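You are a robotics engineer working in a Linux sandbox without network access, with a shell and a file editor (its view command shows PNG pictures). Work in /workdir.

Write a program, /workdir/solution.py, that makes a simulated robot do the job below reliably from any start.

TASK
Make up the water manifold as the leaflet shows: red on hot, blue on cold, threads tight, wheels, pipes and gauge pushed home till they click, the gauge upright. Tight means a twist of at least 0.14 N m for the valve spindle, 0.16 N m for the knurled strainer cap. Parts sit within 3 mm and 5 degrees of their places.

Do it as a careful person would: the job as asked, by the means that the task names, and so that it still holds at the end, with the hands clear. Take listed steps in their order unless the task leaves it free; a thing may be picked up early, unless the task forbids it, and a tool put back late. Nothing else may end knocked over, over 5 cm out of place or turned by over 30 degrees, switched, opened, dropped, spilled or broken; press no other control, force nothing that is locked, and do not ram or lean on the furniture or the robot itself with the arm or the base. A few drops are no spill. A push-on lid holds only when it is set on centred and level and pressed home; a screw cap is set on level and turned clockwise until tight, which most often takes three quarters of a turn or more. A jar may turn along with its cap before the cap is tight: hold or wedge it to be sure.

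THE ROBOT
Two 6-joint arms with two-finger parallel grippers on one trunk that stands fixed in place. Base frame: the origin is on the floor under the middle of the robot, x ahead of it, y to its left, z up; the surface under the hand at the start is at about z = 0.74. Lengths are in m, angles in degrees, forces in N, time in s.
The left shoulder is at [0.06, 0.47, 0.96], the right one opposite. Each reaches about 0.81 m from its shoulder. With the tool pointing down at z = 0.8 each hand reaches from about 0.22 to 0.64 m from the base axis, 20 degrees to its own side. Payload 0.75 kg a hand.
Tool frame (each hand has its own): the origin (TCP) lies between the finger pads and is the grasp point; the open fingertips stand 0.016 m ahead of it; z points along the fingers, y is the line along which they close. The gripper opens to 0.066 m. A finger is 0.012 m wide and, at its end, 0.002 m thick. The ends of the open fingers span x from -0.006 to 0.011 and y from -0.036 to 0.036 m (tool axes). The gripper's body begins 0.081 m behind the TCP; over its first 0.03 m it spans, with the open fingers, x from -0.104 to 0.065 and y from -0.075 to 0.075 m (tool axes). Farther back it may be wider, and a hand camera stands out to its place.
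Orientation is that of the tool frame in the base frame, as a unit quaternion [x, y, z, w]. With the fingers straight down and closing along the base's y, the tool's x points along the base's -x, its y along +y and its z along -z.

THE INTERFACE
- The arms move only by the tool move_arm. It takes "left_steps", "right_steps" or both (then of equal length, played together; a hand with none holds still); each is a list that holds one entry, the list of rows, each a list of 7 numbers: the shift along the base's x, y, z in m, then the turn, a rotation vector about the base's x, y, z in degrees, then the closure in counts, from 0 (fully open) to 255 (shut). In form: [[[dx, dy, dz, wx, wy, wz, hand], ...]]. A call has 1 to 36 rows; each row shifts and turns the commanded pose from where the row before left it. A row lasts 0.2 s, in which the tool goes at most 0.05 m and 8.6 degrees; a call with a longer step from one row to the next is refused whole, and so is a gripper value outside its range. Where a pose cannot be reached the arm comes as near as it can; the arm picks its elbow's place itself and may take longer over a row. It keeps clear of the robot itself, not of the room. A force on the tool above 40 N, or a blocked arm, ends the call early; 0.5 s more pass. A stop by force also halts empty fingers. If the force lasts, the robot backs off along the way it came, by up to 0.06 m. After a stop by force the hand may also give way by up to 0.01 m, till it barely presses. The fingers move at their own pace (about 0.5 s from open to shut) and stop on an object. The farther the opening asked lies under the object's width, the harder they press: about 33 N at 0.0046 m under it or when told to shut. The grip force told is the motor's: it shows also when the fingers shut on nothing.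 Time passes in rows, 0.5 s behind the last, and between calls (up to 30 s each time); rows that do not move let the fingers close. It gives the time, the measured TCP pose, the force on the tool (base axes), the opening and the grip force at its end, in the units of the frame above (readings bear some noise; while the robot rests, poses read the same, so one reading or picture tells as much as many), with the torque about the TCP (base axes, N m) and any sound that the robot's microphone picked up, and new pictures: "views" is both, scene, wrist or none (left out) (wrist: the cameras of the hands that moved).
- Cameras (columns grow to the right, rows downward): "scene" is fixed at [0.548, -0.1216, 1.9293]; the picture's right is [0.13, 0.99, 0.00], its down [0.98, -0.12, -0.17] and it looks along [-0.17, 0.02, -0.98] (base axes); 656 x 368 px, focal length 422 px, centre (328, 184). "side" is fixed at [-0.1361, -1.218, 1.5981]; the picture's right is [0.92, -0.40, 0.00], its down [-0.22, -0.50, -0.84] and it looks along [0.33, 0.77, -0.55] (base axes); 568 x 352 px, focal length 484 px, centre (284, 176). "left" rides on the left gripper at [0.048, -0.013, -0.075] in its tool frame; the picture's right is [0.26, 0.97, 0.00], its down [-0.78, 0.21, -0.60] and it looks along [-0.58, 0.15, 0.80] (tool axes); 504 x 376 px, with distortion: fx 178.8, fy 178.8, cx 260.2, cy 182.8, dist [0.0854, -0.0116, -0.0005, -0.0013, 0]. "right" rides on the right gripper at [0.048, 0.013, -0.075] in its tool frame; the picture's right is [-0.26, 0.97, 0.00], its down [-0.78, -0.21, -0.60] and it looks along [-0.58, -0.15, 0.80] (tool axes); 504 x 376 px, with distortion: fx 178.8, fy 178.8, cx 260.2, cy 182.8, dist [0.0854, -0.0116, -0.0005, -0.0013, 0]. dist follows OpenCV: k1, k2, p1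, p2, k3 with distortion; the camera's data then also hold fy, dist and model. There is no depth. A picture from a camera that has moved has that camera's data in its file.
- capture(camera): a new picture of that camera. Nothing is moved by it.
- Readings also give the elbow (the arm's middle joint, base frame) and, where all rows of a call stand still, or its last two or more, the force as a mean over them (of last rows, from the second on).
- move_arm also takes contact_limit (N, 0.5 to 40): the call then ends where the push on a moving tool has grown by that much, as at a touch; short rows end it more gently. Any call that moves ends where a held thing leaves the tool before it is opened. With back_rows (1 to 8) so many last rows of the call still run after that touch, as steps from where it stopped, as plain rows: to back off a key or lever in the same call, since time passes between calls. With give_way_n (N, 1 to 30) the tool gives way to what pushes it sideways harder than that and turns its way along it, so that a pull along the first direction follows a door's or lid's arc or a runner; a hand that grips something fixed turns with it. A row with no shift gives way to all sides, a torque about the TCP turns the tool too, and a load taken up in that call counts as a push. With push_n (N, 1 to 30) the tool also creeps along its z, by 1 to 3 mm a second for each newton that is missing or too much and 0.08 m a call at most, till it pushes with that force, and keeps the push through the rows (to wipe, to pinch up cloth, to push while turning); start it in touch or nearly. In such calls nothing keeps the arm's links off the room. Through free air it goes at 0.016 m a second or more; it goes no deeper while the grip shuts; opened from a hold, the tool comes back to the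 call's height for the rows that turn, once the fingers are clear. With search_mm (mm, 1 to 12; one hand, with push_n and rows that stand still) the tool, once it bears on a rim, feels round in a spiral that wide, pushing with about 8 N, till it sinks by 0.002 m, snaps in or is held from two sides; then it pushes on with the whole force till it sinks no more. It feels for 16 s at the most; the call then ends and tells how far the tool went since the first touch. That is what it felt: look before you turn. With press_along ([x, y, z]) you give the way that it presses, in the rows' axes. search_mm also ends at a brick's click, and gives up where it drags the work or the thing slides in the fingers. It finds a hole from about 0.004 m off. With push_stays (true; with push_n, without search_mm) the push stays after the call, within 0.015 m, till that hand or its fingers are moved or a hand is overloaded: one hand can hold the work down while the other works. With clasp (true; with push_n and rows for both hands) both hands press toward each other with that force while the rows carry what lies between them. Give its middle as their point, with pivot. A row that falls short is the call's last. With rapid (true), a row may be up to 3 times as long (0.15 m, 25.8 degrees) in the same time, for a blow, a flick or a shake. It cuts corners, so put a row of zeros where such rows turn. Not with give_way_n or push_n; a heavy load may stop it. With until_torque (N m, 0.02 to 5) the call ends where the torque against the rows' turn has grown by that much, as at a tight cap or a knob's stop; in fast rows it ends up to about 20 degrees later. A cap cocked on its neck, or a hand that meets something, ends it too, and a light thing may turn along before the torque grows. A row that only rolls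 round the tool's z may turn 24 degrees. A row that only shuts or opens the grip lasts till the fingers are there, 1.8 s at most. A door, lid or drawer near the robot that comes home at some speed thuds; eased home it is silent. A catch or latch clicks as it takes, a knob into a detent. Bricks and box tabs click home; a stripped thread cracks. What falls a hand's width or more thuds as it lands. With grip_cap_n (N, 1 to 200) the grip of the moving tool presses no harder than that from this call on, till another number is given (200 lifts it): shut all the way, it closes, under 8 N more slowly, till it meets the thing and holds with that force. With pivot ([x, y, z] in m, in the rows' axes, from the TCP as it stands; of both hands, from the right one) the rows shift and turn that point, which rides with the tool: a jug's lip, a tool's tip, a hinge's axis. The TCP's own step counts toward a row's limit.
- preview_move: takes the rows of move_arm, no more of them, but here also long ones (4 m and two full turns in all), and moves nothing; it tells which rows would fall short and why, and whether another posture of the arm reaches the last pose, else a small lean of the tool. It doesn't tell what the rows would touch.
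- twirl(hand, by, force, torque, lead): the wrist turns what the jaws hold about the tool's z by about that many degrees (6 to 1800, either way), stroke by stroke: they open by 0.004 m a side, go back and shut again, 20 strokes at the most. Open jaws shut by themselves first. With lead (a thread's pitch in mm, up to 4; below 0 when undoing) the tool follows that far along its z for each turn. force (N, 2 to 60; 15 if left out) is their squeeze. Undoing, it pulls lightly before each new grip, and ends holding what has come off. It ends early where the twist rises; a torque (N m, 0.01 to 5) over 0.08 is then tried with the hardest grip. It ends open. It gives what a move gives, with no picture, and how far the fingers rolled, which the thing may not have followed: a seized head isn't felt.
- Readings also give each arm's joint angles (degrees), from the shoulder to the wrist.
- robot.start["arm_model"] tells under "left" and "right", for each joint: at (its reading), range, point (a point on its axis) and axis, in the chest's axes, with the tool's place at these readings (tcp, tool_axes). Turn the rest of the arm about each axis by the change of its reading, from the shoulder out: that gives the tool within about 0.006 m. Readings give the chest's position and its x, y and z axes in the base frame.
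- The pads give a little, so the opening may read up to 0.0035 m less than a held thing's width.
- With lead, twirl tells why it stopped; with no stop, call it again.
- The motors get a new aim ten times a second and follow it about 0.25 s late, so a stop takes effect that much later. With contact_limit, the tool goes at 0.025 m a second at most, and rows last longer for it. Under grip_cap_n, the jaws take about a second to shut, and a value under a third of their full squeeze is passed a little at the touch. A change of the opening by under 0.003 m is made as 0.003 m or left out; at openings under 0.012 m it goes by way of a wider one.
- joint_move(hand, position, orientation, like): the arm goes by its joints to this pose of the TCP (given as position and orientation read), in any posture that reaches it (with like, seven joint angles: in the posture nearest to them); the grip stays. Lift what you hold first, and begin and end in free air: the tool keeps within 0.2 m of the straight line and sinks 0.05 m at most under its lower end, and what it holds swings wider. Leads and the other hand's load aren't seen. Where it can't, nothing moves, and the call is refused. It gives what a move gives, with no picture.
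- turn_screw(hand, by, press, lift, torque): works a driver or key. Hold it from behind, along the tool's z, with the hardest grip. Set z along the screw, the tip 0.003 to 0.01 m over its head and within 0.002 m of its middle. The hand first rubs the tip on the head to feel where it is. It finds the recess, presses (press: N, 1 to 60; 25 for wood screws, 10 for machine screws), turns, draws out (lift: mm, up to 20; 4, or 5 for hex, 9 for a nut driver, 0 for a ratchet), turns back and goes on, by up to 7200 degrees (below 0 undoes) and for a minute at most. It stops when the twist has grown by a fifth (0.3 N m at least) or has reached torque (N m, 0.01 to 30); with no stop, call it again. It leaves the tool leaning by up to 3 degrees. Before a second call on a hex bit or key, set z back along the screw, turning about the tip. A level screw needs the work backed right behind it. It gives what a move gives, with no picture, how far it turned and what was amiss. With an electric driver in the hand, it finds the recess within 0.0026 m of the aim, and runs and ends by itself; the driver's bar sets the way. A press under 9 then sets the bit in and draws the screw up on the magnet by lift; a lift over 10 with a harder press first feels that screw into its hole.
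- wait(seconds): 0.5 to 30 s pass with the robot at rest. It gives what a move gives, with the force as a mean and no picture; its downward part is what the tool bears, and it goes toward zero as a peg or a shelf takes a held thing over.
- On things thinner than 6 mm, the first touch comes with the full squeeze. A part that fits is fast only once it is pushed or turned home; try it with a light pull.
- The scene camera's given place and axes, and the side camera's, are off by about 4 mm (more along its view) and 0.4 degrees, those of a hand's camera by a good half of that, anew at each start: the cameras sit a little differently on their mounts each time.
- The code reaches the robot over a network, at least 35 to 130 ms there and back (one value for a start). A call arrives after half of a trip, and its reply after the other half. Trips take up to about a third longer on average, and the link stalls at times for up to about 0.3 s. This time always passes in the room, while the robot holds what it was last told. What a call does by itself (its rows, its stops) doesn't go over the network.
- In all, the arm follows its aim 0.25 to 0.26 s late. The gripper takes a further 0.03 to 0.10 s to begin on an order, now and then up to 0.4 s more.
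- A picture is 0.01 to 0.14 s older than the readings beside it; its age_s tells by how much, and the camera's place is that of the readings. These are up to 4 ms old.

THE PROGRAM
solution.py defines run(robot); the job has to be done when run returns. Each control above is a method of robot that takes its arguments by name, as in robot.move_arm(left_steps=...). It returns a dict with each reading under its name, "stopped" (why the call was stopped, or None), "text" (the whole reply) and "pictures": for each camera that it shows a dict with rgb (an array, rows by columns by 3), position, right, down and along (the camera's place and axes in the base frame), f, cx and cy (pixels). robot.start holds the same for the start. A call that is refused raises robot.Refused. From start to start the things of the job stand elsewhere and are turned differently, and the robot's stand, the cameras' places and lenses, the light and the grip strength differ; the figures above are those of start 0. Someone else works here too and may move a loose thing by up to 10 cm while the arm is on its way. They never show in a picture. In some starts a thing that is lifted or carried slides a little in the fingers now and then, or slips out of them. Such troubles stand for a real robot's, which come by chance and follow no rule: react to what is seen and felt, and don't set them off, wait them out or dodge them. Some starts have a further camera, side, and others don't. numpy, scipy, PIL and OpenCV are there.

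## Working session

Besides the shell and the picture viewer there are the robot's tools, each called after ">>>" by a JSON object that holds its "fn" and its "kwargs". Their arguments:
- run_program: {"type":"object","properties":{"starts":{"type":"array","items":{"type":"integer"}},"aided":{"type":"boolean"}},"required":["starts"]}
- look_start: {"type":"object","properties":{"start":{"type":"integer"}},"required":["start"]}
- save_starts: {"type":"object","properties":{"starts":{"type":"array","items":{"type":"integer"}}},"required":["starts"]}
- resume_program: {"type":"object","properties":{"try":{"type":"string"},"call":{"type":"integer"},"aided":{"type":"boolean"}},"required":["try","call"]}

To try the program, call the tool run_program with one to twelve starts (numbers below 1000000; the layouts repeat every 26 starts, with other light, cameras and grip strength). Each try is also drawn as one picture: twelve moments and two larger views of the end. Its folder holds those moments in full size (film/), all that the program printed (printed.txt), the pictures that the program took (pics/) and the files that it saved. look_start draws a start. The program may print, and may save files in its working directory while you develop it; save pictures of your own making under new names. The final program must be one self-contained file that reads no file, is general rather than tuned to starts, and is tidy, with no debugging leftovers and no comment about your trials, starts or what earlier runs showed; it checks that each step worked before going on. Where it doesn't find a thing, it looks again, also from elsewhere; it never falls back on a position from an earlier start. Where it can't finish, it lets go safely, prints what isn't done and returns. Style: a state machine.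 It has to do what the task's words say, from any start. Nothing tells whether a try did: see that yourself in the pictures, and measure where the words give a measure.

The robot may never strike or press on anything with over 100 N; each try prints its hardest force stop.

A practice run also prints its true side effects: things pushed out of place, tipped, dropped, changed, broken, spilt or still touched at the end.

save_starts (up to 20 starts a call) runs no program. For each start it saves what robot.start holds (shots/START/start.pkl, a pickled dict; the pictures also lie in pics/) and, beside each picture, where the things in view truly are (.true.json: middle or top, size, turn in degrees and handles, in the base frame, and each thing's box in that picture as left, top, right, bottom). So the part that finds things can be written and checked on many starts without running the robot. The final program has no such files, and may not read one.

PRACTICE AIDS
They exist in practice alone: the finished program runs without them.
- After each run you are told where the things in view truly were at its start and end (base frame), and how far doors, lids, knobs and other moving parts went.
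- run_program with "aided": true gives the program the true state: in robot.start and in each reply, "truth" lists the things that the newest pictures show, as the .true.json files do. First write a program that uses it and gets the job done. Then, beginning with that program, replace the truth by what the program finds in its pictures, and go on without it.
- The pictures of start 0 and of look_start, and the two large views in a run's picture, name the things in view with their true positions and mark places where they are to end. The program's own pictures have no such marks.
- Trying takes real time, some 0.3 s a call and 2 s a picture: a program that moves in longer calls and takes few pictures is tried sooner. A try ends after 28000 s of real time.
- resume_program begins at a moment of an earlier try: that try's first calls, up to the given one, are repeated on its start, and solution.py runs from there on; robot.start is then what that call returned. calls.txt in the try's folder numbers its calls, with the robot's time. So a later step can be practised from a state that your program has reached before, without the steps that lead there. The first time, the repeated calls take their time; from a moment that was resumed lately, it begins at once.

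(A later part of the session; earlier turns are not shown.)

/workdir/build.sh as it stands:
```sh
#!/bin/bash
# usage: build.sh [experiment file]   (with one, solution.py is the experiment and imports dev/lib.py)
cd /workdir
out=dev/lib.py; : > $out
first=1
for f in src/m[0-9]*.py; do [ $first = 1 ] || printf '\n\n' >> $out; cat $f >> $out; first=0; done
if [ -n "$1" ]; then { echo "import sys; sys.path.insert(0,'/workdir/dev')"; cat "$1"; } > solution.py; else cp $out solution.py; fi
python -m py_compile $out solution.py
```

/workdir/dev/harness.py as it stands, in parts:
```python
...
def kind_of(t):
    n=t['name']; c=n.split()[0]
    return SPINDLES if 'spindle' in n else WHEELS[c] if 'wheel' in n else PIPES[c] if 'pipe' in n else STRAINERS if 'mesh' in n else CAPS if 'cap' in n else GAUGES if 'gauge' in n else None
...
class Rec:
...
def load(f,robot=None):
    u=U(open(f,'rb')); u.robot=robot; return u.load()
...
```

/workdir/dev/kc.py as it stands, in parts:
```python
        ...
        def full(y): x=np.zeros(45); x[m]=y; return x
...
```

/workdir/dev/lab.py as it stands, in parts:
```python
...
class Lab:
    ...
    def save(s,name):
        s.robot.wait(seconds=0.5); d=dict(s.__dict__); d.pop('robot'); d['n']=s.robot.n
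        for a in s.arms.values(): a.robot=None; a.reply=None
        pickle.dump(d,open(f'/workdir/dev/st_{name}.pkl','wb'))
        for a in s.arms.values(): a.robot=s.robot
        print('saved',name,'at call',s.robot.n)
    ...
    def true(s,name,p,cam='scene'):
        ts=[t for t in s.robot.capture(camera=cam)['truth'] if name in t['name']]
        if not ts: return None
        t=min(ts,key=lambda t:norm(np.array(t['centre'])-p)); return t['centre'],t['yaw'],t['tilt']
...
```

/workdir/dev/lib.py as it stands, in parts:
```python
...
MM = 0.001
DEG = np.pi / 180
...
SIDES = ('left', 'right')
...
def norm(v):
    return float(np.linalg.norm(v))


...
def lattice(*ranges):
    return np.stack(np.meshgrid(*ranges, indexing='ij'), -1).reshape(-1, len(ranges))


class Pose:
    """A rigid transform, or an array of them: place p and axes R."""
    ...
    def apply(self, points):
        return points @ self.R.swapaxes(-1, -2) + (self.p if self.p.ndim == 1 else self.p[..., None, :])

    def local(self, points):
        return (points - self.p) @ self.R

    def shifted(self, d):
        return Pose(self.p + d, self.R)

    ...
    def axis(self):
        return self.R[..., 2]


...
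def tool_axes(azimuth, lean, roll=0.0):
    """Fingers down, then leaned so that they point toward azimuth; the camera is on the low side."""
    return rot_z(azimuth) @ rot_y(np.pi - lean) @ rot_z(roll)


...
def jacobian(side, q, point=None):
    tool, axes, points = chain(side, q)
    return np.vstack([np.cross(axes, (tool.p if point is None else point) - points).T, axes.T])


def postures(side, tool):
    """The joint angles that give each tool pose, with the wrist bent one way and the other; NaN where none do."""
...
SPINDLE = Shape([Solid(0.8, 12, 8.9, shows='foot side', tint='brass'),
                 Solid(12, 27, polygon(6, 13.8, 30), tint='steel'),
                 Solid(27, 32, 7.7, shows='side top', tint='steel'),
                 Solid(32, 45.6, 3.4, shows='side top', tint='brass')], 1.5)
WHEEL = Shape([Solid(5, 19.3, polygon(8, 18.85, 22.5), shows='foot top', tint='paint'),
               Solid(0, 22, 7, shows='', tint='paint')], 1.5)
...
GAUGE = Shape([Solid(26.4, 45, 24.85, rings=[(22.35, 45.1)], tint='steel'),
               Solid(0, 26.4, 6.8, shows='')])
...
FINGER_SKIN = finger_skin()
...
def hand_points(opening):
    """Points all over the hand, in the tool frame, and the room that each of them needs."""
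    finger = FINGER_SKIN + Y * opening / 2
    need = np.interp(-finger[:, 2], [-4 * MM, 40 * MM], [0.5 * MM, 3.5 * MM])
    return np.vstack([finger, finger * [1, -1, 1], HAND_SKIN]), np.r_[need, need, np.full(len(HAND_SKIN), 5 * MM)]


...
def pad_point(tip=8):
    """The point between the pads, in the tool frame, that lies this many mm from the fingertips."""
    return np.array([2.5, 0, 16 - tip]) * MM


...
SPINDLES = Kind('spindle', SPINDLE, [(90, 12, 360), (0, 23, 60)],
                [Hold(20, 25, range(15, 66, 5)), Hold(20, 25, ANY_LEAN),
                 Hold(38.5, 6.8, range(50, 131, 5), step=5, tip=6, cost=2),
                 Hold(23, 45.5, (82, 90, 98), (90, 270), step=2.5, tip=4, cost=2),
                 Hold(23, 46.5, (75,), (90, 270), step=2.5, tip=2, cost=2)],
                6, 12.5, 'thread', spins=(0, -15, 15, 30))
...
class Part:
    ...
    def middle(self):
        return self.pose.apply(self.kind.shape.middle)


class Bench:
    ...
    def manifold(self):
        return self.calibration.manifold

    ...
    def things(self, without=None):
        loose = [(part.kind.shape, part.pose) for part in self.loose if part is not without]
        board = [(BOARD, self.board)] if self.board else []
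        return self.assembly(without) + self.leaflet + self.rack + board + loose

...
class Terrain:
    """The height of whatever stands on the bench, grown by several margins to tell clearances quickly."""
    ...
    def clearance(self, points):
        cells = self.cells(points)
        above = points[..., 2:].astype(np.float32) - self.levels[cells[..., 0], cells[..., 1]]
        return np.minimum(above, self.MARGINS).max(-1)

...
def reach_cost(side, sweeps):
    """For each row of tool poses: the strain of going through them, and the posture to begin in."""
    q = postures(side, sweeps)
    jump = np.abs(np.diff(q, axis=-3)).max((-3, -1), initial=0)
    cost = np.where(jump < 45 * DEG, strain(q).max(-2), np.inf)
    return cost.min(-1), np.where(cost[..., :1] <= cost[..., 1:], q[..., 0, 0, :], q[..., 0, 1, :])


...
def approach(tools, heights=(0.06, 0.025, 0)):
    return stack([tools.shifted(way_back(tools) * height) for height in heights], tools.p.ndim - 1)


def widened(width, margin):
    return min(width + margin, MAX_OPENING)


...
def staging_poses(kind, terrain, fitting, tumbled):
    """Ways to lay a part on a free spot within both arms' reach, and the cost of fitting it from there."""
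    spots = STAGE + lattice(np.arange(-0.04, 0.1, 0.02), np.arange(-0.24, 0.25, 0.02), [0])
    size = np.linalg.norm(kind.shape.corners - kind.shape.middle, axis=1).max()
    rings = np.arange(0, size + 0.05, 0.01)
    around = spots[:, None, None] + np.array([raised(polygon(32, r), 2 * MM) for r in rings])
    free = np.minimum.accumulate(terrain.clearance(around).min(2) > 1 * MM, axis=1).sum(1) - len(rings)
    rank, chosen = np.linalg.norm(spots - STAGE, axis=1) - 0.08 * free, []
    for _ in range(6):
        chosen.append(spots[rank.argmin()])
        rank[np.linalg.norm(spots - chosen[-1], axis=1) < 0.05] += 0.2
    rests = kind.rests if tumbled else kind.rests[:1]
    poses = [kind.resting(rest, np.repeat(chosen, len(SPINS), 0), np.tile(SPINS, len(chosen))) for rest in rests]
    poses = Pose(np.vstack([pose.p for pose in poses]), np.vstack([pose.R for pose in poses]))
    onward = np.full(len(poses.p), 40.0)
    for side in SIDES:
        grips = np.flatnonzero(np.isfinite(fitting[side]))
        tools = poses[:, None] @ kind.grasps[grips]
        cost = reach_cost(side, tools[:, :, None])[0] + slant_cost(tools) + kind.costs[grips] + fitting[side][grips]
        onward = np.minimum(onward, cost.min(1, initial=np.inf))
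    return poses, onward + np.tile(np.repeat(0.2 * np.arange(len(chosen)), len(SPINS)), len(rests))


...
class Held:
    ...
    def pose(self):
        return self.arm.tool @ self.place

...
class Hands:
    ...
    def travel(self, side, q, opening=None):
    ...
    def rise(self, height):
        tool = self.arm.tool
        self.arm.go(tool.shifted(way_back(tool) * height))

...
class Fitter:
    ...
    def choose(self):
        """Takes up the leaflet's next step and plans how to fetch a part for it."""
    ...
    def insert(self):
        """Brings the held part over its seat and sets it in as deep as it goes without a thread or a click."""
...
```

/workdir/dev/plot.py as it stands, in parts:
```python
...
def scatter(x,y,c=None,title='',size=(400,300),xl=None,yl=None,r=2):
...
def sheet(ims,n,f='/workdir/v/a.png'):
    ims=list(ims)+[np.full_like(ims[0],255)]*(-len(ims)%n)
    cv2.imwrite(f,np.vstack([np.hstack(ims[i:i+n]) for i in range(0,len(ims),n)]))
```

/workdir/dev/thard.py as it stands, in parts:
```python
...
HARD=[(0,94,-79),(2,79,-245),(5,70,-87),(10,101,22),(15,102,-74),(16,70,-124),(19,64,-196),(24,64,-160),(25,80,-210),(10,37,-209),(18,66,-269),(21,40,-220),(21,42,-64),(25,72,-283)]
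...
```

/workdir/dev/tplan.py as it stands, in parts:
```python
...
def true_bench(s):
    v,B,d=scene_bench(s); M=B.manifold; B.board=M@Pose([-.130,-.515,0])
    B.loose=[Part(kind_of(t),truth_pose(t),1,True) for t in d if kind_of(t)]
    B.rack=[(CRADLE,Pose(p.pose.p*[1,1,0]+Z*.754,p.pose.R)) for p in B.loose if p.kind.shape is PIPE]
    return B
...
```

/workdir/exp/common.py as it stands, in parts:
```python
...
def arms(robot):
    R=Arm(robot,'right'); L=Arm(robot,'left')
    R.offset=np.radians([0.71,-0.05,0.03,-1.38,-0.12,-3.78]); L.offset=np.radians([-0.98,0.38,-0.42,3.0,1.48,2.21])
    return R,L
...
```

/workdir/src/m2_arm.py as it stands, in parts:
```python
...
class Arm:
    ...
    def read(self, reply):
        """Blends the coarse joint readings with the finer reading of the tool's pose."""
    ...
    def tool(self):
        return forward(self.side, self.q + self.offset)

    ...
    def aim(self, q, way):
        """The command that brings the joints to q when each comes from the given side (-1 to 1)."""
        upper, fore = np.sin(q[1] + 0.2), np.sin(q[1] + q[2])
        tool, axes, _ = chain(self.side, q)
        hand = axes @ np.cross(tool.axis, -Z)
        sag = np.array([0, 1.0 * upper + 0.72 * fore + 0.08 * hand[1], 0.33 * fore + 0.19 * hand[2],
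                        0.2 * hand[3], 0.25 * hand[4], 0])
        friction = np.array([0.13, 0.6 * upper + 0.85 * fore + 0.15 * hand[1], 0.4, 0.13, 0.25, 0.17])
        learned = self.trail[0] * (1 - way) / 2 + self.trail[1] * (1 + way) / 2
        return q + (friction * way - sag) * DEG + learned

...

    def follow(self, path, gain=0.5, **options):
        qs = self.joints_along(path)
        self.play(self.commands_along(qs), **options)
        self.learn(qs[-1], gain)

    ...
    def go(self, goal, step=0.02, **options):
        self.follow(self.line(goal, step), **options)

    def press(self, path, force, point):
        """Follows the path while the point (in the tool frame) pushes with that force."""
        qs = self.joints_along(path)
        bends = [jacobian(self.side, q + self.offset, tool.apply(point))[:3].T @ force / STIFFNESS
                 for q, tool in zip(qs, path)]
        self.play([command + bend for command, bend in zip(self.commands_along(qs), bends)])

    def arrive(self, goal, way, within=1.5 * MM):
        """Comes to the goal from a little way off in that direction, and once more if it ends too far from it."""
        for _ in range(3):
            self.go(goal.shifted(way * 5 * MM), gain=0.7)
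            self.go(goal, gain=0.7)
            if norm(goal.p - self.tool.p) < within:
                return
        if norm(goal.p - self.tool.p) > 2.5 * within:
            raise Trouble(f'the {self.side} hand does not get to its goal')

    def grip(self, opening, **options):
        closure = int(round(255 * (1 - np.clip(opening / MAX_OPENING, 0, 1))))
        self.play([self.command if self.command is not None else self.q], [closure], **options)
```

View /workdir/v/a.png

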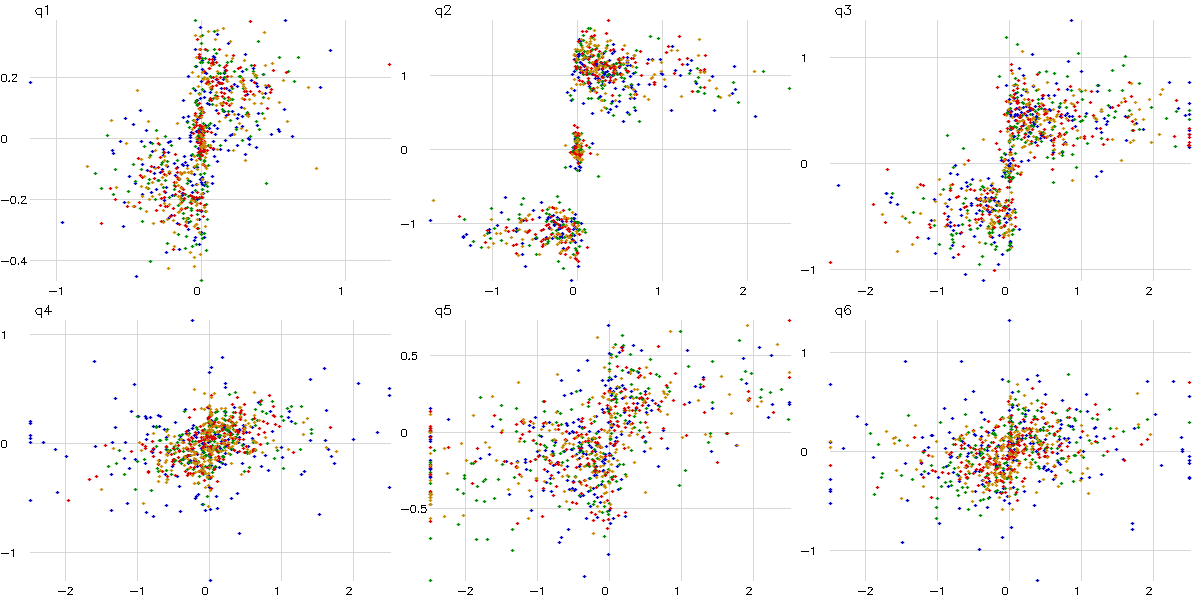

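```bash
cd /workdir && cat > dev/sv3.py <<'E'
import pickle,sys; sys.path.insert(0,'dev')
from lib import *
from plot import *
np.set_printoptions(precision=2,suppress=True,linewidth=220)
R=np.load('/tmp/sv.npy'); dq,r,dc,q,fr=R[:,3:9],R[:,9:15].copy(),R[:,15:21],R[:,21:27],R[:,27:33]
res=np.full(r.shape,np.nan)
for j in range(6):
  for st in (1,3,4,6):
    for sd in (0,1):
      m=(R[:,1]==st)&(R[:,2]==sd)&(np.abs(dq[:,j])>.06)
      gs=np.unique(R[m,0]); A=np.c_[R[m,0][:,None]==gs,np.sign(dq[m,j])*fr[m,j]].astype(float)
      x=np.linalg.lstsq(A,r[m,j],rcond=None)[0]; res[m,j]=r[m,j]-A@x
      if j in(0,1,2,4): print('q%d'%(j+1),st,sd,'fr x%.2f'%x[-1],'off %.2f sd %.2f'%(x[:-1].mean(),x[:-1].std()),'res %.2f'%res[m,j].std(),end=' | ' if sd==0 else '\n')
ok=np.isfinite(res).all(1); print(ok.sum()); print(np.corrcoef(res[ok].T)); 
C=np.array([jacobian('left',qq*DEG)@(e*DEG) for qq,e in zip(q[ok],res[ok])])/np.r_[[MM]*3,[DEG]*3]
print(C.std(0)); print(np.corrcoef(C.T))
for j in range(6):
    a,b=res[1:,j],res[:-1,j]; m=np.isfinite(a*b)&(R[1:,0]==R[:-1,0]); print(j,'auto %.2f'%np.corrcoef(a[m],b[m])[0,1])
np.save('/tmp/res.npy',res)
E
python dev/sv3.py
```

```text
q1 1 0 fr x0.85 off 0.02 sd 0.04 res 0.13 | q1 1 1 fr x0.71 off 0.06 sd 0.07 res 0.11
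q1 3 0 fr x1.34 off 0.04 sd 0.06 res 0.09 | q1 3 1 fr x1.09 off 0.03 sd 0.07 res 0.10
q1 4 0 fr x1.40 off 0.01 sd 0.04 res 0.07 | q1 4 1 fr x1.27 off -0.01 sd 0.03 res 0.07
q1 6 0 fr x1.23 off 0.02 sd 0.06 res 0.10 | q1 6 1 fr x1.01 off 0.01 sd 0.07 res 0.11
q2 1 0 fr x0.98 off -0.11 sd 0.08 res 0.22 | q2 1 1 fr x0.86 off -0.04 sd 0.08 res 0.28
q2 3 0 fr x0.93 off -0.05 sd 0.15 res 0.35 | q2 3 1 fr x0.93 off -0.05 sd 0.16 res 0.45
q2 4 0 fr x0.96 off -0.15 sd 0.12 res 0.34 | q2 4 1 fr x0.89 off -0.09 sd 0.13 res 0.28
q2 6 0 fr x1.07 off -0.12 sd 0.06 res 0.19 | q2 6 1 fr x0.91 off -0.01 sd 0.09 res 0.30
q3 1 0 fr x1.02 off 0.04 sd 0.11 res 0.23 | q3 1 1 fr x1.17 off 0.04 sd 0.09 res 0.28
q3 3 0 fr x1.08 off -0.07 sd 0.16 res 0.31 | q3 3 1 fr x1.09 off -0.08 sd 0.06 res 0.25
q3 4 0 fr x0.91 off -0.00 sd 0.09 res 0.28 | q3 4 1 fr x1.02 off -0.06 sd 0.03 res 0.23
q3 6 0 fr x1.07 off -0.07 sd 0.08 res 0.22 | q3 6 1 fr x0.97 off -0.05 sd 0.06 res 0.16
q5 1 0 fr x0.69 off -0.03 sd 0.04 res 0.21 | q5 1 1 fr x0.62 off -0.07 sd 0.04 res 0.26
q5 3 0 fr x0.91 off 0.07 sd 0.10 res 0.24 | q5 3 1 fr x0.72 off -0.02 sd 0.07 res 0.23
q5 4 0 fr x0.68 off -0.04 sd 0.06 res 0.20 | q5 4 1 fr x0.52 off 0.03 sd 0.02 res 0.20
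q5 6 0 fr x0.67 off 0.04 sd 0.08 res 0.23 | q5 6 1 fr x0.55 off -0.00 sd 0.06 res 0.20
293
[[ 1.    0.04 -0.05 -0.56  0.06  0.57]
 [ 0.04  1.   -0.46 -0.02  0.32  0.04]
 [-0.05 -0.46  1.    0.04 -0.75 -0.05]
 [-0.56 -0.02  0.04  1.   -0.08 -0.77]
 [ 0.06  0.32 -0.75 -0.08  1.    0.08]
 [ 0.57  0.04 -0.05 -0.77  0.08  1.  ]]
[0.69 0.66 2.23 0.24 0.23 0.14]
[[ 1.    0.11  0.25 -0.02 -0.27  0.09]
 [ 0.11  1.   -0.09  0.28  0.05  0.17]
 [ 0.25 -0.09  1.   -0.09 -0.76  0.03]
 [-0.02  0.28 -0.09  1.    0.2   0.04]
 [-0.27  0.05 -0.76  0.2   1.   -0.01]
 [ 0.09  0.17  0.03  0.04 -0.01  1.  ]]
0 auto 0.05
1 auto -0.06
2 auto 0.16
3 auto -0.02
4 auto 0.10
5 auto 0.03
```

```bash
cd /workdir && cat > dev/sv4.py <<'E'
import pickle,sys; sys.path.insert(0,'dev')
from lib import *
from plot import *
np.set_printoptions(precision=2,suppress=True,linewidth=220)
R=np.load('/tmp/sv.npy'); dq,r,dc,q,fr=R[:,3:9],R[:,9:15].copy(),R[:,15:21],R[:,21:27],R[:,27:33]
res=np.load('/tmp/res.npy')
ims=[]
J=np.array([jacobian('left',qq*DEG) for qq in q]); DC=(J@(dc*DEG)[...,None])[...,0]/np.r_[[MM]*3,[DEG]*3]
size=np.linalg.norm(DC[:,:3],axis=1)
for j in (0,1,2):
    m=np.isfinite(res[:,j]); ims.append(scatter(size[m],np.clip(res[m,j]*np.sign(dq[m,j]),-1,1),R[m,1],'q%d res*sign vs |dc| mm'%(j+1),r=1))
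for j in (0,1,2):
    m=np.isfinite(res[:,j]); ims.append(scatter(np.clip(dc[m,j],-3,3),np.clip(res[m,j],-1,1),R[m,1],'q%d res vs dc'%(j+1),r=1))
sheet(ims,3)
for lo,hi in((0,2),(2,4),(4,8),(8,16),(16,60)):
    m=(size>lo)&(size<=hi); print(lo,hi,m.sum(),1.48*np.nanmedian(np.abs(res[m]),0))
for j in range(6):
    m=np.isfinite(res[:,j]); A=np.c_[dc[m],np.sign(dq[m])]; x=np.linalg.lstsq(A,res[m,j],rcond=None)[0]; print(j,x,res[m,j].std().round(3),(res[m,j]-A@x).std().round(3))
E
python dev/sv4.py
```

```text
0 2 58 [0.11 0.16 0.24 0.14 0.27 0.28]
2 4 85 [0.09 0.18 0.23 0.2  0.2  0.26]
4 8 172 [0.1  0.19 0.19 0.18 0.19 0.24]
8 16 215 [0.1  0.18 0.19 0.17 0.19 0.21]
16 60 254 [0.09 0.16 0.21 0.18 0.23 0.2 ]
0 [ 0.1  -0.   -0.   -0.03  0.   -0.   -0.04  0.    0.01  0.01 -0.    0.  ] 0.1 0.094
1 [ 0.04  0.11  0.    0.01  0.03 -0.02  0.01 -0.13  0.02 -0.02  0.    0.01] 0.309 0.273
2 [-0.02 -0.03  0.09  0.01 -0.01  0.01  0.01  0.   -0.09 -0.01  0.01 -0.01] 0.248 0.226
3 [-0.11  0.01 -0.02  0.1  -0.   -0.    0.03 -0.01  0.01 -0.05 -0.01  0.01] 0.201 0.183
4 [-0.    0.03  0.02 -0.04  0.11 -0.02  0.    0.01  0.    0.02 -0.07  0.02] 0.222 0.199
5 [ 0.1  -0.01  0.01  0.01 -0.01  0.11 -0.02 -0.01  0.    0.02  0.02 -0.06] 0.253 0.235
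```

View /workdir/v/a.png

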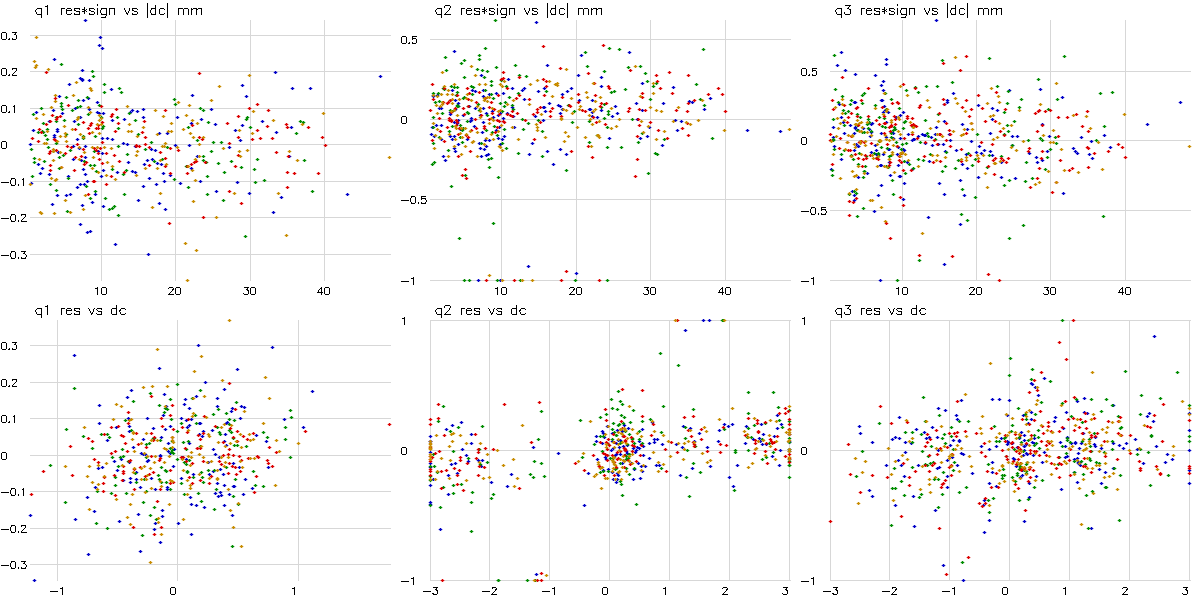

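```bash
cd /workdir && cat dev/thard.py dev/tpick.py dev/tplan.py dev/truthy.py; ls shots | tr '\n' ' '; ls shots/24 shots/24/pics; python - <<'E'
import json
d=json.load(open('/workdir/shots/24/pics/000_scene.true.json'))
for t in (d if isinstance(d,list) else d['things']): print({k:v for k,v in t.items() if k!='box'})
E
```

```text
from tplan import *
import lib
HARD=[(0,94,-79),(2,79,-245),(5,70,-87),(10,101,22),(15,102,-74),(16,70,-124),(19,64,-196),(24,64,-160),(25,80,-210),(10,37,-209),(18,66,-269),(21,40,-220),(21,42,-64),(25,72,-283)]
def explore(B,p,tilts,z,tip,q3min):
    T=Terrain(B.things(p)); c=lattice(np.radians(np.arange(-130,131,4)),np.radians(np.arange(20,73,3)),np.radians([0,180]),np.radians(tilts))
    A=tool_axes(c[:,0],c[:,1],c[:,2]+c[:,3]); tools=Pose(p.pose.apply(Z*z*MM)-A@pad_point(tip),A); pts,need=hand_points(widened(p.kind.hold.width,.009)); res=[]
    for side in SIDES:
        q=postures(side,tools); ok=((q[...,2]>q3min*DEG)&(np.abs(q[...,4])>6*DEG)).any(1); k=np.flatnonzero(ok)
        if not len(k): continue
        sp=np.vstack([T.clearance(tools[k[i:i+200]].apply(pts))-need for i in range(0,len(k),200)]); j=sp.min(1).argmax(); w=pts[sp[j].argmin()]
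        res.append((round(sp[j].min()*1000,1),side[0],(c[k[j]]/DEG).round(),'tilt %.0f q3 %.0f q5 %.0f'%(np.arcsin(A[k[j]][2,1])/DEG,np.nanmax(q[k[j],:,2])/DEG,np.nanmax(q[k[j],:,4])/DEG),(w*1000).round(),(B.manifold.local(tools[k[j]].apply(w))*1000).round()))
    return max(res,key=lambda r:r[0])
if __name__=='__main__':
  for s,x,y in HARD[:9]:
    B=true_bench(s); p=min(B.loose,key=lambda p:norm(B.manifold.local(p.middle)[:2]*1000-[x,y])); z=38 if p.kind is GAUGES else 15
    for tl in ([0],[-30,-20,-10,10,20,30]): print(s,p.kind.name[-5:],x,y,*explore(B,p,tl,z,6,22))
from tplan import *
def best(B,p):
    T=Terrain(B.things(p)); r=[]
    for side in SIDES:
        c,q,o=pick_costs(side,p.kind,p.pose,T); k=c.argmin(); t=p.pose@p.kind.grasps[k]
        r.append((c[k],side[0],'w%.0f lean%.0f az%.0f tilt%.0f q3=%.0f q5=%.0f'%(p.kind.widths[k]*1000,angle_between(t.axis,-Z)/DEG,heading(t.axis)/DEG,np.arcsin(t.R[2,1])/DEG,q[k][2]/DEG,q[k][4]/DEG)))
    return min(r)
for s in map(int,sys.argv[1:]):
    B=true_bench(s)
    for p in B.loose:
        m=B.manifold.local(p.middle)*1000
        if m[0]<-90 and -420<m[1] or p.kind.shape is PIPE: continue
        now=best(B,p); last=max(i for i,j in enumerate(B.jobs) if j.kind is p.kind)
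        for j in B.jobs[:last]: j.pose=j.at(j.kind.home)
        later=best(B,p)
        for j in B.jobs: j.pose=None
        if later[0]>6: print(s,p.kind.name,m[:2].round(),'now %.1f'%now[0],*now[1:],'| later %.1f'%later[0],flush=True)
from tdet import *
import sys
def true_bench(s):
    v,B,d=scene_bench(s); M=B.manifold; B.board=M@Pose([-.130,-.515,0])
    B.loose=[Part(kind_of(t),truth_pose(t),1,True) for t in d if kind_of(t)]
    B.rack=[(CRADLE,Pose(p.pose.p*[1,1,0]+Z*.754,p.pose.R)) for p in B.loose if p.kind.shape is PIPE]
    return B
def sim(s):
    B=true_bench(s); out=[]; t0=time.time(); worst=0
    for job in B.jobs:
        T=Terrain(B.things()); fitting={k:fitting_costs(k,job,B.manifold,T) for k in SIDES}; txt=job.kind.name.split()[-1][:2]+':'
        for _ in range(3):
            c=plan_fetch(B,job,fitting)
            if not c: txt+='NONE'+str([min(f) for f in fitting.values()]); break
            txt+='%s%s%.0f'%(c.side[0].upper(),'' if c.direct else '~',c.cost if c.direct else c.pick)
            if c.direct: B.loose.remove(c.part); break
            T=Terrain(B.things(c.part)); k=job.kind
            l=plan_laying(c.side,k,k.grasps[c.grip],k.widths[c.grip],T,fitting,staging_poses(k,T,fitting,False)); c.part.pose=l.pose
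        if job.kind.fixing=='thread':
            sp=job.kind is SPINDLES; P=(B.manifold@job.at(job.kind.home)).apply(Z*(.0255 if sp else .017))
            c=plan_strokes(P,0.027 if sp else 0.04,Terrain(B.things()),(180,120,60)); txt+='/%s%.0f(%.0f,%.0f)'%(c.side[0].upper(),c.cost,c.lean/DEG,c.span/DEG) if c else '/NONE'
        job.pose=job.at(job.kind.home); out.append(txt)
    print(s,'%.0fs'%(time.time()-t0),*out,flush=True)
if __name__=='__main__':
    for s in map(int,sys.argv[1:]): sim(s)
from lib import *
def truth_pose(t):
    c=np.array(t['centre']); y=t['yaw']*DEG; h=t['size'][2]
    R=rot_z(y)@rot_x(t['tilt']*DEG)
    return Pose(c-R[:,2]*h/2,R)
SH={'spindle':SPINDLE,'wheel':WHEEL,'mesh':STRAINER,'cap':CAP,'gauge':GAUGE,'pipe':PIPE}
def shape_of(t): return next((s for k,s in SH.items() if k in t['name']),None)
0 1 10 11 12 13 14 15 16 17 18 19 2 20 21 22 23 24 25 3 4 5 6 7 8 9 shots/24:
pics
start.pkl

shots/24/pics:
000_left.json
000_left.png
000_left.true.json
000_right.json
000_right.png
000_right.true.json
000_scene.json
000_scene.png
000_scene.true.json
000_side.json
000_side.png
000_side.true.json
{'name': 'mesh strainer', 'centre': [0.412, -0.467, 0.787], 'size': [0.023, 0.023, 0.055], 'yaw': -88.0, 'tilt': 0, 'foot_top_z': [0.76, 0.815]}
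{'name': 'valve spindle', 'centre': [0.301, -0.137, 0.752], 'size': [0.028, 0.024, 0.046], 'yaw': 50.0, 'tilt': 90, 'foot_top_z': [0.74, 0.764]}
{'name': 'red handwheel', 'centre': [0.576, 0.443, 0.751], 'size': [0.038, 0.038, 0.022], 'yaw': 150.0, 'tilt': 0, 'foot_top_z': [0.74, 0.762]}
{'name': 'red pipe tail', 'centre': [0.387, 0.237, 0.754], 'size': [0.021, 0.021, 0.106], 'yaw': -90.0, 'tilt': 90, 'foot_top_z': [0.742, 0.766]}
{'name': 'valve spindle', 'centre': [0.428, -0.029, 0.752], 'size': [0.028, 0.024, 0.046], 'yaw': -127.0, 'tilt': 90, 'foot_top_z': [0.74, 0.764]}
{'name': 'red handwheel', 'centre': [0.629, -0.055, 0.751], 'size': [0.038, 0.038, 0.022], 'yaw': 78.0, 'tilt': 0, 'foot_top_z': [0.74, 0.762]}
{'name': 'red pipe tail', 'centre': [0.387, 0.331, 0.754], 'size': [0.021, 0.021, 0.106], 'yaw': -90.0, 'tilt': 90, 'foot_top_z': [0.742, 0.766]}
{'name': 'valve spindle', 'centre': [0.477, -0.21, 0.752], 'size': [0.028, 0.024, 0.046], 'yaw': -28.0, 'tilt': 90, 'foot_top_z': [0.74, 0.764]}
{'name': 'blue handwheel', 'centre': [0.369, 0.063, 0.751], 'size': [0.038, 0.038, 0.022], 'yaw': -73.0, 'tilt': 0, 'foot_top_z': [0.74, 0.762]}
{'name': 'blue pipe tail', 'centre': [0.387, 0.187, 0.754], 'size': [0.021, 0.021, 0.106], 'yaw': -90.0, 'tilt': 90, 'foot_top_z': [0.742, 0.766]}
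{'name': 'valve spindle', 'centre': [0.404, -0.187, 0.752], 'size': [0.028, 0.024, 0.046], 'yaw': 9.0, 'tilt': 90, 'foot_top_z': [0.74, 0.764]}
{'name': 'blue handwheel', 'centre': [0.683, 0.178, 0.751], 'size': [0.038, 0.038, 0.022], 'yaw': 64.0, 'tilt': 0, 'foot_top_z': [0.74, 0.762]}
{'name': 'blue pipe tail', 'centre': [0.387, 0.285, 0.754], 'size': [0.021, 0.021, 0.106], 'yaw': -90.0, 'tilt': 90, 'foot_top_z': [0.742, 0.766]}
{'name': 'knurled strainer cap', 'centre': [0.486, -0.454, 0.773], 'size': [0.04, 0.04, 0.026], 'yaw': -86.0, 'tilt': 0, 'foot_top_z': [0.76, 0.786]}
{'name': 'pressure gauge', 'centre': [0.452, -0.577, 0.763], 'size': [0.05, 0.05, 0.046], 'yaw': -145.0, 'tilt': 0, 'foot_top_z': [0.74, 0.786]}
```

```bash
cd /workdir && cat > dev/thard2.py <<'E'
from tplan import *
from thard import HARD
WAISTS={WHEEL:[(12,36.5),(16,36.5)],GAUGE:[(36,48.6),(41,48.6)],SPINDLE:[(16,25),(23,25),(5,17),(39,6.8),(23,-45.5)]}
C=lattice(np.radians(np.arange(-110,111,4)),np.radians(np.arange(15,73,2.5)),np.radians(np.arange(-180,180,6))); A=tool_axes(*C.T)
def explore(B,p,skew,tip,q3min):
    T=Terrain(B.things(p)); res=[]
    sk=np.degrees(np.arcsin(np.clip(np.abs(A[:,:,1]@p.pose.axis),0,1))); tilt=np.degrees(np.arcsin(np.abs(A[:,2,1])))
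    for z,w in WAISTS[p.kind.shape]:
      k0=np.flatnonzero((sk<=skew if w>0 else sk>=90-skew*.6)&(tilt<50)); tools=Pose(p.pose.apply(Z*z*MM)-A[k0]@pad_point(tip),A[k0]); pts,need=hand_points(widened(abs(w)*MM,.009)+.015*np.sin(skew*DEG))
      for side in SIDES:
        q=postures(side,tools); ok=((q[...,2]>q3min*DEG)&(np.abs(q[...,4])>6*DEG)).any(1); k=np.flatnonzero(ok)
        if not len(k): continue
        sp=np.vstack([T.clearance(tools[k[i:i+200]].apply(pts))-need for i in range(0,len(k),200)]); j=sp.min(1).argmax(); wp=pts[sp[j].argmin()]
        res.append((round(sp[j].min()*1000,1),side[0],'z%d'%z,(C[k0[k[j]]]/DEG).round(),'skew %.0f q3 %.0f q5 %.0f'%(sk[k0[k[j]]],np.nanmax(q[k[j],:,2])/DEG,np.nanmax(q[k[j],:,4])/DEG),(wp*1000).round(),(B.manifold.local(tools[k[j]].apply(wp))*1000).round()))
    return max(res,key=lambda r:r[0],default=[None])
if __name__=='__main__':
  for s,x,y in HARD[int(sys.argv[1])::2]:
    B=true_bench(s); p=min(B.loose,key=lambda p:norm(B.manifold.local(p.middle)[:2]*1000-[x,y]))
    print(s,p.kind.name[-5:],x,y,p.middle.round(3),'axis',p.pose.axis.round(2))
    for sk,tip in ((12,5),(22,4)): print('   ',*explore(B,p,sk,tip,20),flush=True)
E
export OMP_NUM_THREADS=1 OPENBLAS_NUM_THREADS=1; (python dev/thard2.py 0 > /tmp/h0 & python dev/thard2.py 1 > /tmp/h1; wait); cat /tmp/h0 /tmp/h1
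```

```text
0 wheel 94 -79 [ 0.61 -0.02  0.75] axis [0. 0. 1.]
    0.5 r z16 [ 58.  38. -12.] skew 7 q3 38 q5 40 [ 30.  47. -51.] [  24. -113.   43.]
    0.5 r z16 [ 54.  35. -24.] skew 13 q3 35 q5 42 [ 23.  48. -51.] [  25. -112.   46.]
5 gauge 70 -87 [0.63 0.07 0.76] axis [0. 0. 1.]
    10.5 l z41 [-38.  30. 156.] skew 12 q3 34 q5 49 [-23.  34. -44.] [ 16. -98.  83.]
    10.5 l z41 [-50.  30. 144.] skew 17 q3 31 q5 52 [-23.  35. -44.] [ 18. -94.  89.]
15 wheel 102 -74 [0.62 0.03 0.75] axis [0. 0. 1.]
    2.8 l z16 [-70.  50. -12.] skew 9 q3 43 q5 38 [ 15. -64. -96.] [ 12. -20.  86.]
    3.0 l z16 [-70.  50. -12.] skew 9 q3 43 q5 38 [  7. -75. -81.] [ 10. -40.  85.]
19 gauge 64 -196 [0.58 0.06 0.76] axis [0. 0. 1.]
    6.4 l z41 [-38.  18. -30.] skew 9 q3 27 q5 67 [ 30.  34. -51.] [  28. -149.   88.]
    11.3 l z41 [-78.  22. 114.] skew 20 q3 29 q5 67 [-17.  33. -28.] [  34. -208.   87.]
25 gauge 80 -210 [ 0.64 -0.06  0.76] axis [0. 0. 1.]
    4.5 r z41 [  22.   38. -162.] skew 11 q3 37 q5 41 [-21.  44. -74.] [  18. -272.   86.]
    6.6 r z41 [  42.   35. -144.] skew 20 q3 34 q5 43 [ -18.   75. -104.] [  26. -324.  101.]
18 indle 66 -269 [ 0.63 -0.11  0.75] axis [ 0.42 -0.91  0.  ]
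    -7.1 r z23 [  42.   22. -162.] skew 83 q3 37 q5 -54 [-20. -48. -36.] [  12. -245.   53.]
    -1.0 r z23 [  38.   22. -156.] skew 77 q3 38 q5 53 [ -61.   23. -100.] [ -20. -329.   90.]
21 indle 42 -64 [0.56 0.14 0.76] axis [ 0.34 -0.94  0.  ]
    3.0 l z39 [-110.   35.  -36.] skew 9 q3 36 q5 76 [ 45. -28. -84.] [26.  3. 83.]
    4.5 l z39 [-110.   35.  -24.] skew 19 q3 37 q5 75 [-11. -32. -44.] [ 28. -60.  75.]
2 gauge 79 -245 [ 0.64 -0.09  0.76] axis [0. 0. 1.]
    6.7 r z41 [  30.   28. -156.] skew 11 q3 31 q5 53 [-23. -52. -44.] [  26. -209.   88.]
    10.5 r z41 [  46.   28. -144.] skew 16 q3 29 q5 56 [-23. -35. -44.] [  29. -234.   90.]
10 wheel 101 22 [0.67 0.08 0.75] axis [0. 0. 1.]
    3.8 l z16 [-54.  48.  -6.] skew 4 q3 43 q5 30 [ -2. -75. -81.] [ 5. 27. 87.]
    4.5 l z16 [-58.  50.  -6.] skew 5 q3 43 q5 32 [ 26. -47. -44.] [30. 43. 37.]
16 wheel 70 -124 [0.58 0.03 0.75] axis [0. 0. 1.]
    -1.3 l z16 [-58.  28. 156.] skew 11 q3 37 q5 -50 [-115.  -23. -100.] [-34.  -7.  61.]
    1.5 l z16 [-50.  25. 132.] skew 18 q3 33 q5 53 [ -3. -28.  16.] [ 69. -99.   2.]
24 wheel 64 -160 [ 0.63 -0.06  0.75] axis [0. 0. 1.]
    -18.0 r z16 [  54.   40. -162.] skew 11 q3 47 q5 33 [-17. -41. -28.] [  10. -159.   42.]
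    -3.5 r z16 [  62.   38. -144.] skew 21 q3 37 q5 43 [-23. -47. -44.] [   4. -160.   64.]
10 indle 37 -209 [ 0.6  -0.15  0.76] axis [0.02 1.   0.  ]
    -13.6 r z23 [ 6. 15.  6.] skew 88 q3 45 q5 59 [ 18. -42. -21.] [  13. -253.   41.]
    -15.4 r z23 [14. 15. 12.] skew 85 q3 47 q5 58 [ 30. -53. -51.] [  -3. -267.   66.]
21 indle 40 -220 [ 0.55 -0.01  0.76] axis [ 0.99 -0.14  0.  ]
    0.5 r z39 [  82.   38. -102.] skew 12 q3 38 q5 52 [-26.  23. -51.] [  24. -278.   47.]
    3.0 r z39 [  78.   32. -114.] skew 21 q3 35 q5 54 [ -61.   23. -113.] [ -14. -316.   96.]
25 indle 72 -283 [ 0.64 -0.13  0.75] axis [0.87 0.5  0.  ]
    -0.7 r z5 [  70.   22. -132.] skew 5 q3 38 q5 -60 [-20. -34. -36.] [  16. -287.   59.]
    1.9 r z39 [  10.   28. -180.] skew 20 q3 34 q5 52 [-18. -75. -81.] [  12. -212.   85.]
```

```bash
cd /workdir && ls runs/026_start1/dv | grep '^s' | head -8; cat exp/e11.py; python - <<'E'
import sys; sys.path.insert(0,'dev')
from replay import *
import glob
f=sorted(glob.glob('runs/026_start1/dv/s*choose.pkl'))[0]; F=load(f)[0]
for p in F.bench.loose: print(p.kind.name,p.middle*1000,p.pose.axis.round(1))
print(F.bench.manifold.p*1000)
E
```

```text
s0000_set_up.pkl
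s0003_calibrate.pkl
s0033_survey.pkl
s0063_choose.pkl
s0063_pick.pkl
s0079_insert.pkl
s0096_screw.pkl
s0196_inspect.pkl
import pickle
from truthy import *
from lab import Lab,Recorder
def run(robot):
    L=Lab(robot,'/workdir/dev/st_cal0.pkl'); l,r=L.arms['left'],L.arms['right']; out=[]
    for a in (l,r): a.swing(parking(a.side))
    P=np.array([.40,-.10,.90]); k=0
    for az,lean,op in ((0,0,.066),(90,0,.066),(-90,0,.066),(45,0,.066),(135,0,.066),(90,60,.066),(90,0,0),(0,0,0),(90,60,0)):
        r.grip(op); T=Pose(P+Z*.06*(lean>0),tool_axes(az*DEG,lean*DEG)); q=inverse('right',T,r.q)
        if q is None: print('no',az); continue
        r.swing(q-r.offset)
        tgt=r.tool.apply(-Z*.07)
        if k==0 or lean:
            A=tool_axes(-90*DEG,105*DEG,np.pi); A=tool_axes(-80*DEG,75*DEG,0)
            t=aimed(tgt,A[None],np.array([.27]))[0]; ql=inverse('left',t,l.q); print(ql/DEG if ql is not None else None); l.swing(ql-l.offset)
        v=L.look(l); out.append((v,r.tool,r.opening)); k+=1
    pickle.dump(out,open('/workdir/dev/hand.pkl','wb'))
blue wheel [322.79   9.71 751.07] [-0. -0.  1.]
spindle [ 359.32 -133.65  752.  ] [ 0.6  0.8 -0. ]
blue wheel [618.   281.24 751.08] [-0.  0.  1.]
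red wheel [620.22 212.07 750.87] [-0.  0.  1.]
red wheel [586.03 414.11 751.09] [-0. -0.  1.]
blue pipe [335.96 336.54 752.8 ] [-1. -0.  0.]
blue pipe [336.27 237.83 753.18] [-1. -0.  0.]
red pipe [335.5  382.79 753.14] [-1.  0.  0.]
red pipe [336.22 287.75 753.09] [-1. -0.  0.]
cap [ 398.34 -426.92  772.62] [ 0. -0.  1.]
strainer [ 327.26 -399.51  787.04] [0. 0. 1.]
gauge [ 511.64 -418.82  761.94] [0. 0. 1.]
spindle [420.91  33.05 752.26] [ 0.8 -0.5 -0. ]
spindle [286.35 -74.59 752.05] [ 0.6 -0.8 -0. ]
spindle [ 535.99 -272.11  751.9 ] [ 1. -0. -0.]
[515.94 156.25 739.12]
```

```bash
cd /workdir && python - <<'E'
import re
s=open('src/m2_arm.py').read()
s=s.replace("friction = np.array([0.13, 0.6 * upper + 0.85 * fore + 0.15 * hand[1], 0.4, 0.13, 0.25, 0.17])","friction = np.array([0.145, 0.58 * upper + 0.83 * fore + 0.15 * hand[1], 0.41, 0.09, 0.17, 0.11])")
s=s.replace("def follow(self, path, gain=0.5, **options):","def follow(self, path, gain=0.15, **options):")
s=s.replace("""        for _ in range(3):
            self.go(goal.shifted(way * 5 * MM), gain=0.7)
            self.go(goal, gain=0.7)
""","""        for _ in range(6):
            self.go(goal.shifted(way * 5 * MM))
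            self.go(goal, gain=0.3)
""")
open('src/m2_arm.py','w').write(s)
s=open('src/m9_states.py').read()
s=s.replace(", gain=0.7)",")")
open('src/m9_states.py','w').write(s)
E
cat > exp/e13.py <<'E'
import os
os.environ['OMP_NUM_THREADS']=os.environ['OPENBLAS_NUM_THREADS']='1'
from harness import *
def run(robot):
    R=Rec(robot); F,name,R.n=load('/workdir/runs/026_start1/dv/s0063_choose.pkl',R); H=F.hands; B=F.bench
    for a in H.arms.values(): a.trail*=0
    def tr(p):
        R.capture(camera='scene'); ts=[t for t in R.truth if kind_of(t) is p.kind]
        R.capture(camera=H.arm.side); ts+=[t for t in R.truth if kind_of(t) is p.kind]
        t=min(ts,key=lambda t:norm(np.array(t['centre'])-p.middle)); return np.array(t['centre'])*1000,t['tilt'],t['yaw']
    for xy,side,az,lean,roll,force,d in (((618,281),'left',-30,40,0,4,(0,1)),((620,212),'left',-40,40,0,8,(0,1)),((586,414),'left',-20,40,90,6,(0,1)),((586,414),'left',-20,35,180,6,(-1,0)),
                                   ((536,-272),'right',30,30,0,5,(0,-1)),((421,33),'left',-50,30,0,5,(-.85,.53)),((359,-134),'right',40,30,90,5,(-.6,-.8))):
        p=min(B.loose,key=lambda p:norm(p.middle[:2]*1000-xy)); A=tool_axes(az*DEG,lean*DEG,roll*DEG)
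        pts=np.vstack([FINGER_SKIN,FINGER_SKIN*[1,-1,1]]); pts=pts[pts[:,2]>15*MM]; h=(pts@A.T)[:,2]; tip=pts[h<h.min()+.3*MM].mean(0)
        top=np.r_[p.middle[:2],.74+(.022 if p.kind.shape is WHEEL else .024)]
        if p.kind is SPINDLES: top[:2]=p.pose.apply(Z*.0195)[:2]
        T=Pose(top-A@tip,A); c,q=reach_cost(side,approach(T)[None])
        try:
            H.travel(side,q[0]); a=H.arm; a.grip(0,grip_cap_n=10); before=tr(p)
            a.go(T.shifted(Z*.01)); a.go(T.shifted(Z*.002)); a.press([T]*2,-Z*force,tip); z0=(a.tool.p-T.p)*1000
            D=np.r_[d,0.]*.04; a.press([T.shifted(D*t) for t in np.linspace(0,1,11)],-Z*force,tip); z1=(a.tool.p-T.p)*1000; f=a.reply[side+'_ft_force']
            a.follow([a.tool],gain=0); H.rise(.05); after=tr(p)
            print(p.kind.name,'F',force,'roll',roll,'down',z0,'end',z1,f,'moved',after[0]-before[0],before[1:],after[1:]); p.pose=p.pose.shifted((after[0]-before[0])*MM)
        except Trouble as e: print(e)
E
./build.sh exp/e13.py
```

```text
(no output)
```

>>> {"fn": "resume_program", "kwargs": {"try": "026_start1", "call": 63, "aided": true}}

```text
start 1: the program ran to its end; ended at 214 s after 83 calls; force stops 0; side effects: mani spindle0 is still touched; picture: runs/028_start1/film.png
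truly, at the start (base frame, m): mesh strainer middle [0.323, -0.399, 0.787], turned -103.0 degrees; valve spindle middle [0.357, -0.136, 0.752], turned 146.0 degrees; red handwheel middle [0.586, 0.413, 0.751], turned 175.0 degrees; red pipe tail middle [0.337, 0.287, 0.754], turned -90.0 degrees; valve spindle middle [0.42, 0.034, 0.752], turned 56.0 degrees; red handwheel middle [0.619, 0.211, 0.751], turned 167.0 degrees; red pipe tail middle [0.337, 0.381, 0.754], turned -90.0 degrees; valve spindle middle [0.284, -0.073, 0.752], turned 37.0 degrees; blue handwheel middle [0.617, 0.28, 0.751], turned 142.0 degrees; blue pipe tail middle [0.337, 0.237, 0.754], turned -90.0 degrees; valve spindle middle [0.532, -0.273, 0.752], turned 88.0 degrees; blue handwheel middle [0.321, 0.01, 0.751], turned -75.0 degrees; blue pipe tail middle [0.337, 0.335, 0.754], turned -90.0 degrees; knurled strainer cap middle [0.394, -0.427, 0.773], turned -85.0 degrees; pressure gauge middle [0.507, -0.42, 0.763], turned -122.0 degrees
truly, at the end (base frame, m): mesh strainer middle [0.323, -0.399, 0.787], turned -103.0 degrees; valve spindle middle [0.357, -0.136, 0.752], turned 146.0 degrees; red handwheel middle [0.553, 0.443, 0.751], turned 174.0 degrees; red pipe tail middle [0.337, 0.287, 0.754], turned -90.0 degrees; valve spindle middle [0.42, 0.035, 0.752], turned 56.0 degrees; red handwheel middle [0.618, 0.242, 0.751], turned 167.0 degrees; red pipe tail middle [0.337, 0.381, 0.754], turned -90.0 degrees; valve spindle middle [0.284, -0.073, 0.752], turned 37.0 degrees; blue handwheel middle [0.618, 0.312, 0.751], turned 142.0 degrees; blue pipe tail middle [0.337, 0.237, 0.754], turned -90.0 degrees; valve spindle middle [0.531, -0.287, 0.752], turned 87.0 degrees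; blue handwheel middle [0.321, 0.01, 0.751], turned -75.0 degrees; blue pipe tail middle [0.337, 0.335, 0.754], turned -90.0 degrees; knurled strainer cap middle [0.394, -0.427, 0.773], turned -85.0 degrees; pressure gauge middle [0.507, -0.42, 0.763], turned -122.0 degrees; folded orange t-shirt middle [0.445, 0.788, 0.769], turned -89.0 degrees
blue wheel F 4 roll 0 down [1.  0.4 1. ] end [-0.3 34.7  1.6] [9.9, -3.6, -1.6] moved [ 1. 32.  0.] (0, 142.0) (0, 142.0)
red wheel F 8 roll 0 down [ 0.3 -0.2  0.9] end [-2.3 32.7  1.3] [9.8, -6.2, 1.7] moved [-1. 31.  0.] (0, 167.0) (0, 167.0)
red wheel F 6 roll 90 down [ 0.6 -0.2  0.1] end [-0.5 34.9  0.2] [-7.4, -3.6, 11.1] moved [ 1. 28.  0.] (0, 175.0) (0, 174.0)
red wheel F 6 roll 180 down [1.1 0.6 0.4] end [-37.    1.7   0.5] [9.7, 0.2, -0.8] moved [-34.   2.   0.] (0, 174.0) (0, 174.0)
spindle F 5 roll 0 down [-0.8 -0.5 -1.6] end [ -6.  -40.5 -10.1] [9.2, 2.9, -6.7] moved [ -1. -14.   0.] (90, 88.0) (90, 87.0)
spindle F 5 roll 0 down [-0.2  0.2  0.4] end [-36.1  24.2 -11.1] [8.0, -9.1, -5.1] moved [0. 1. 0.] (90, 56.0) (90, 56.0)
a pose is out of the reach of the right arm
```

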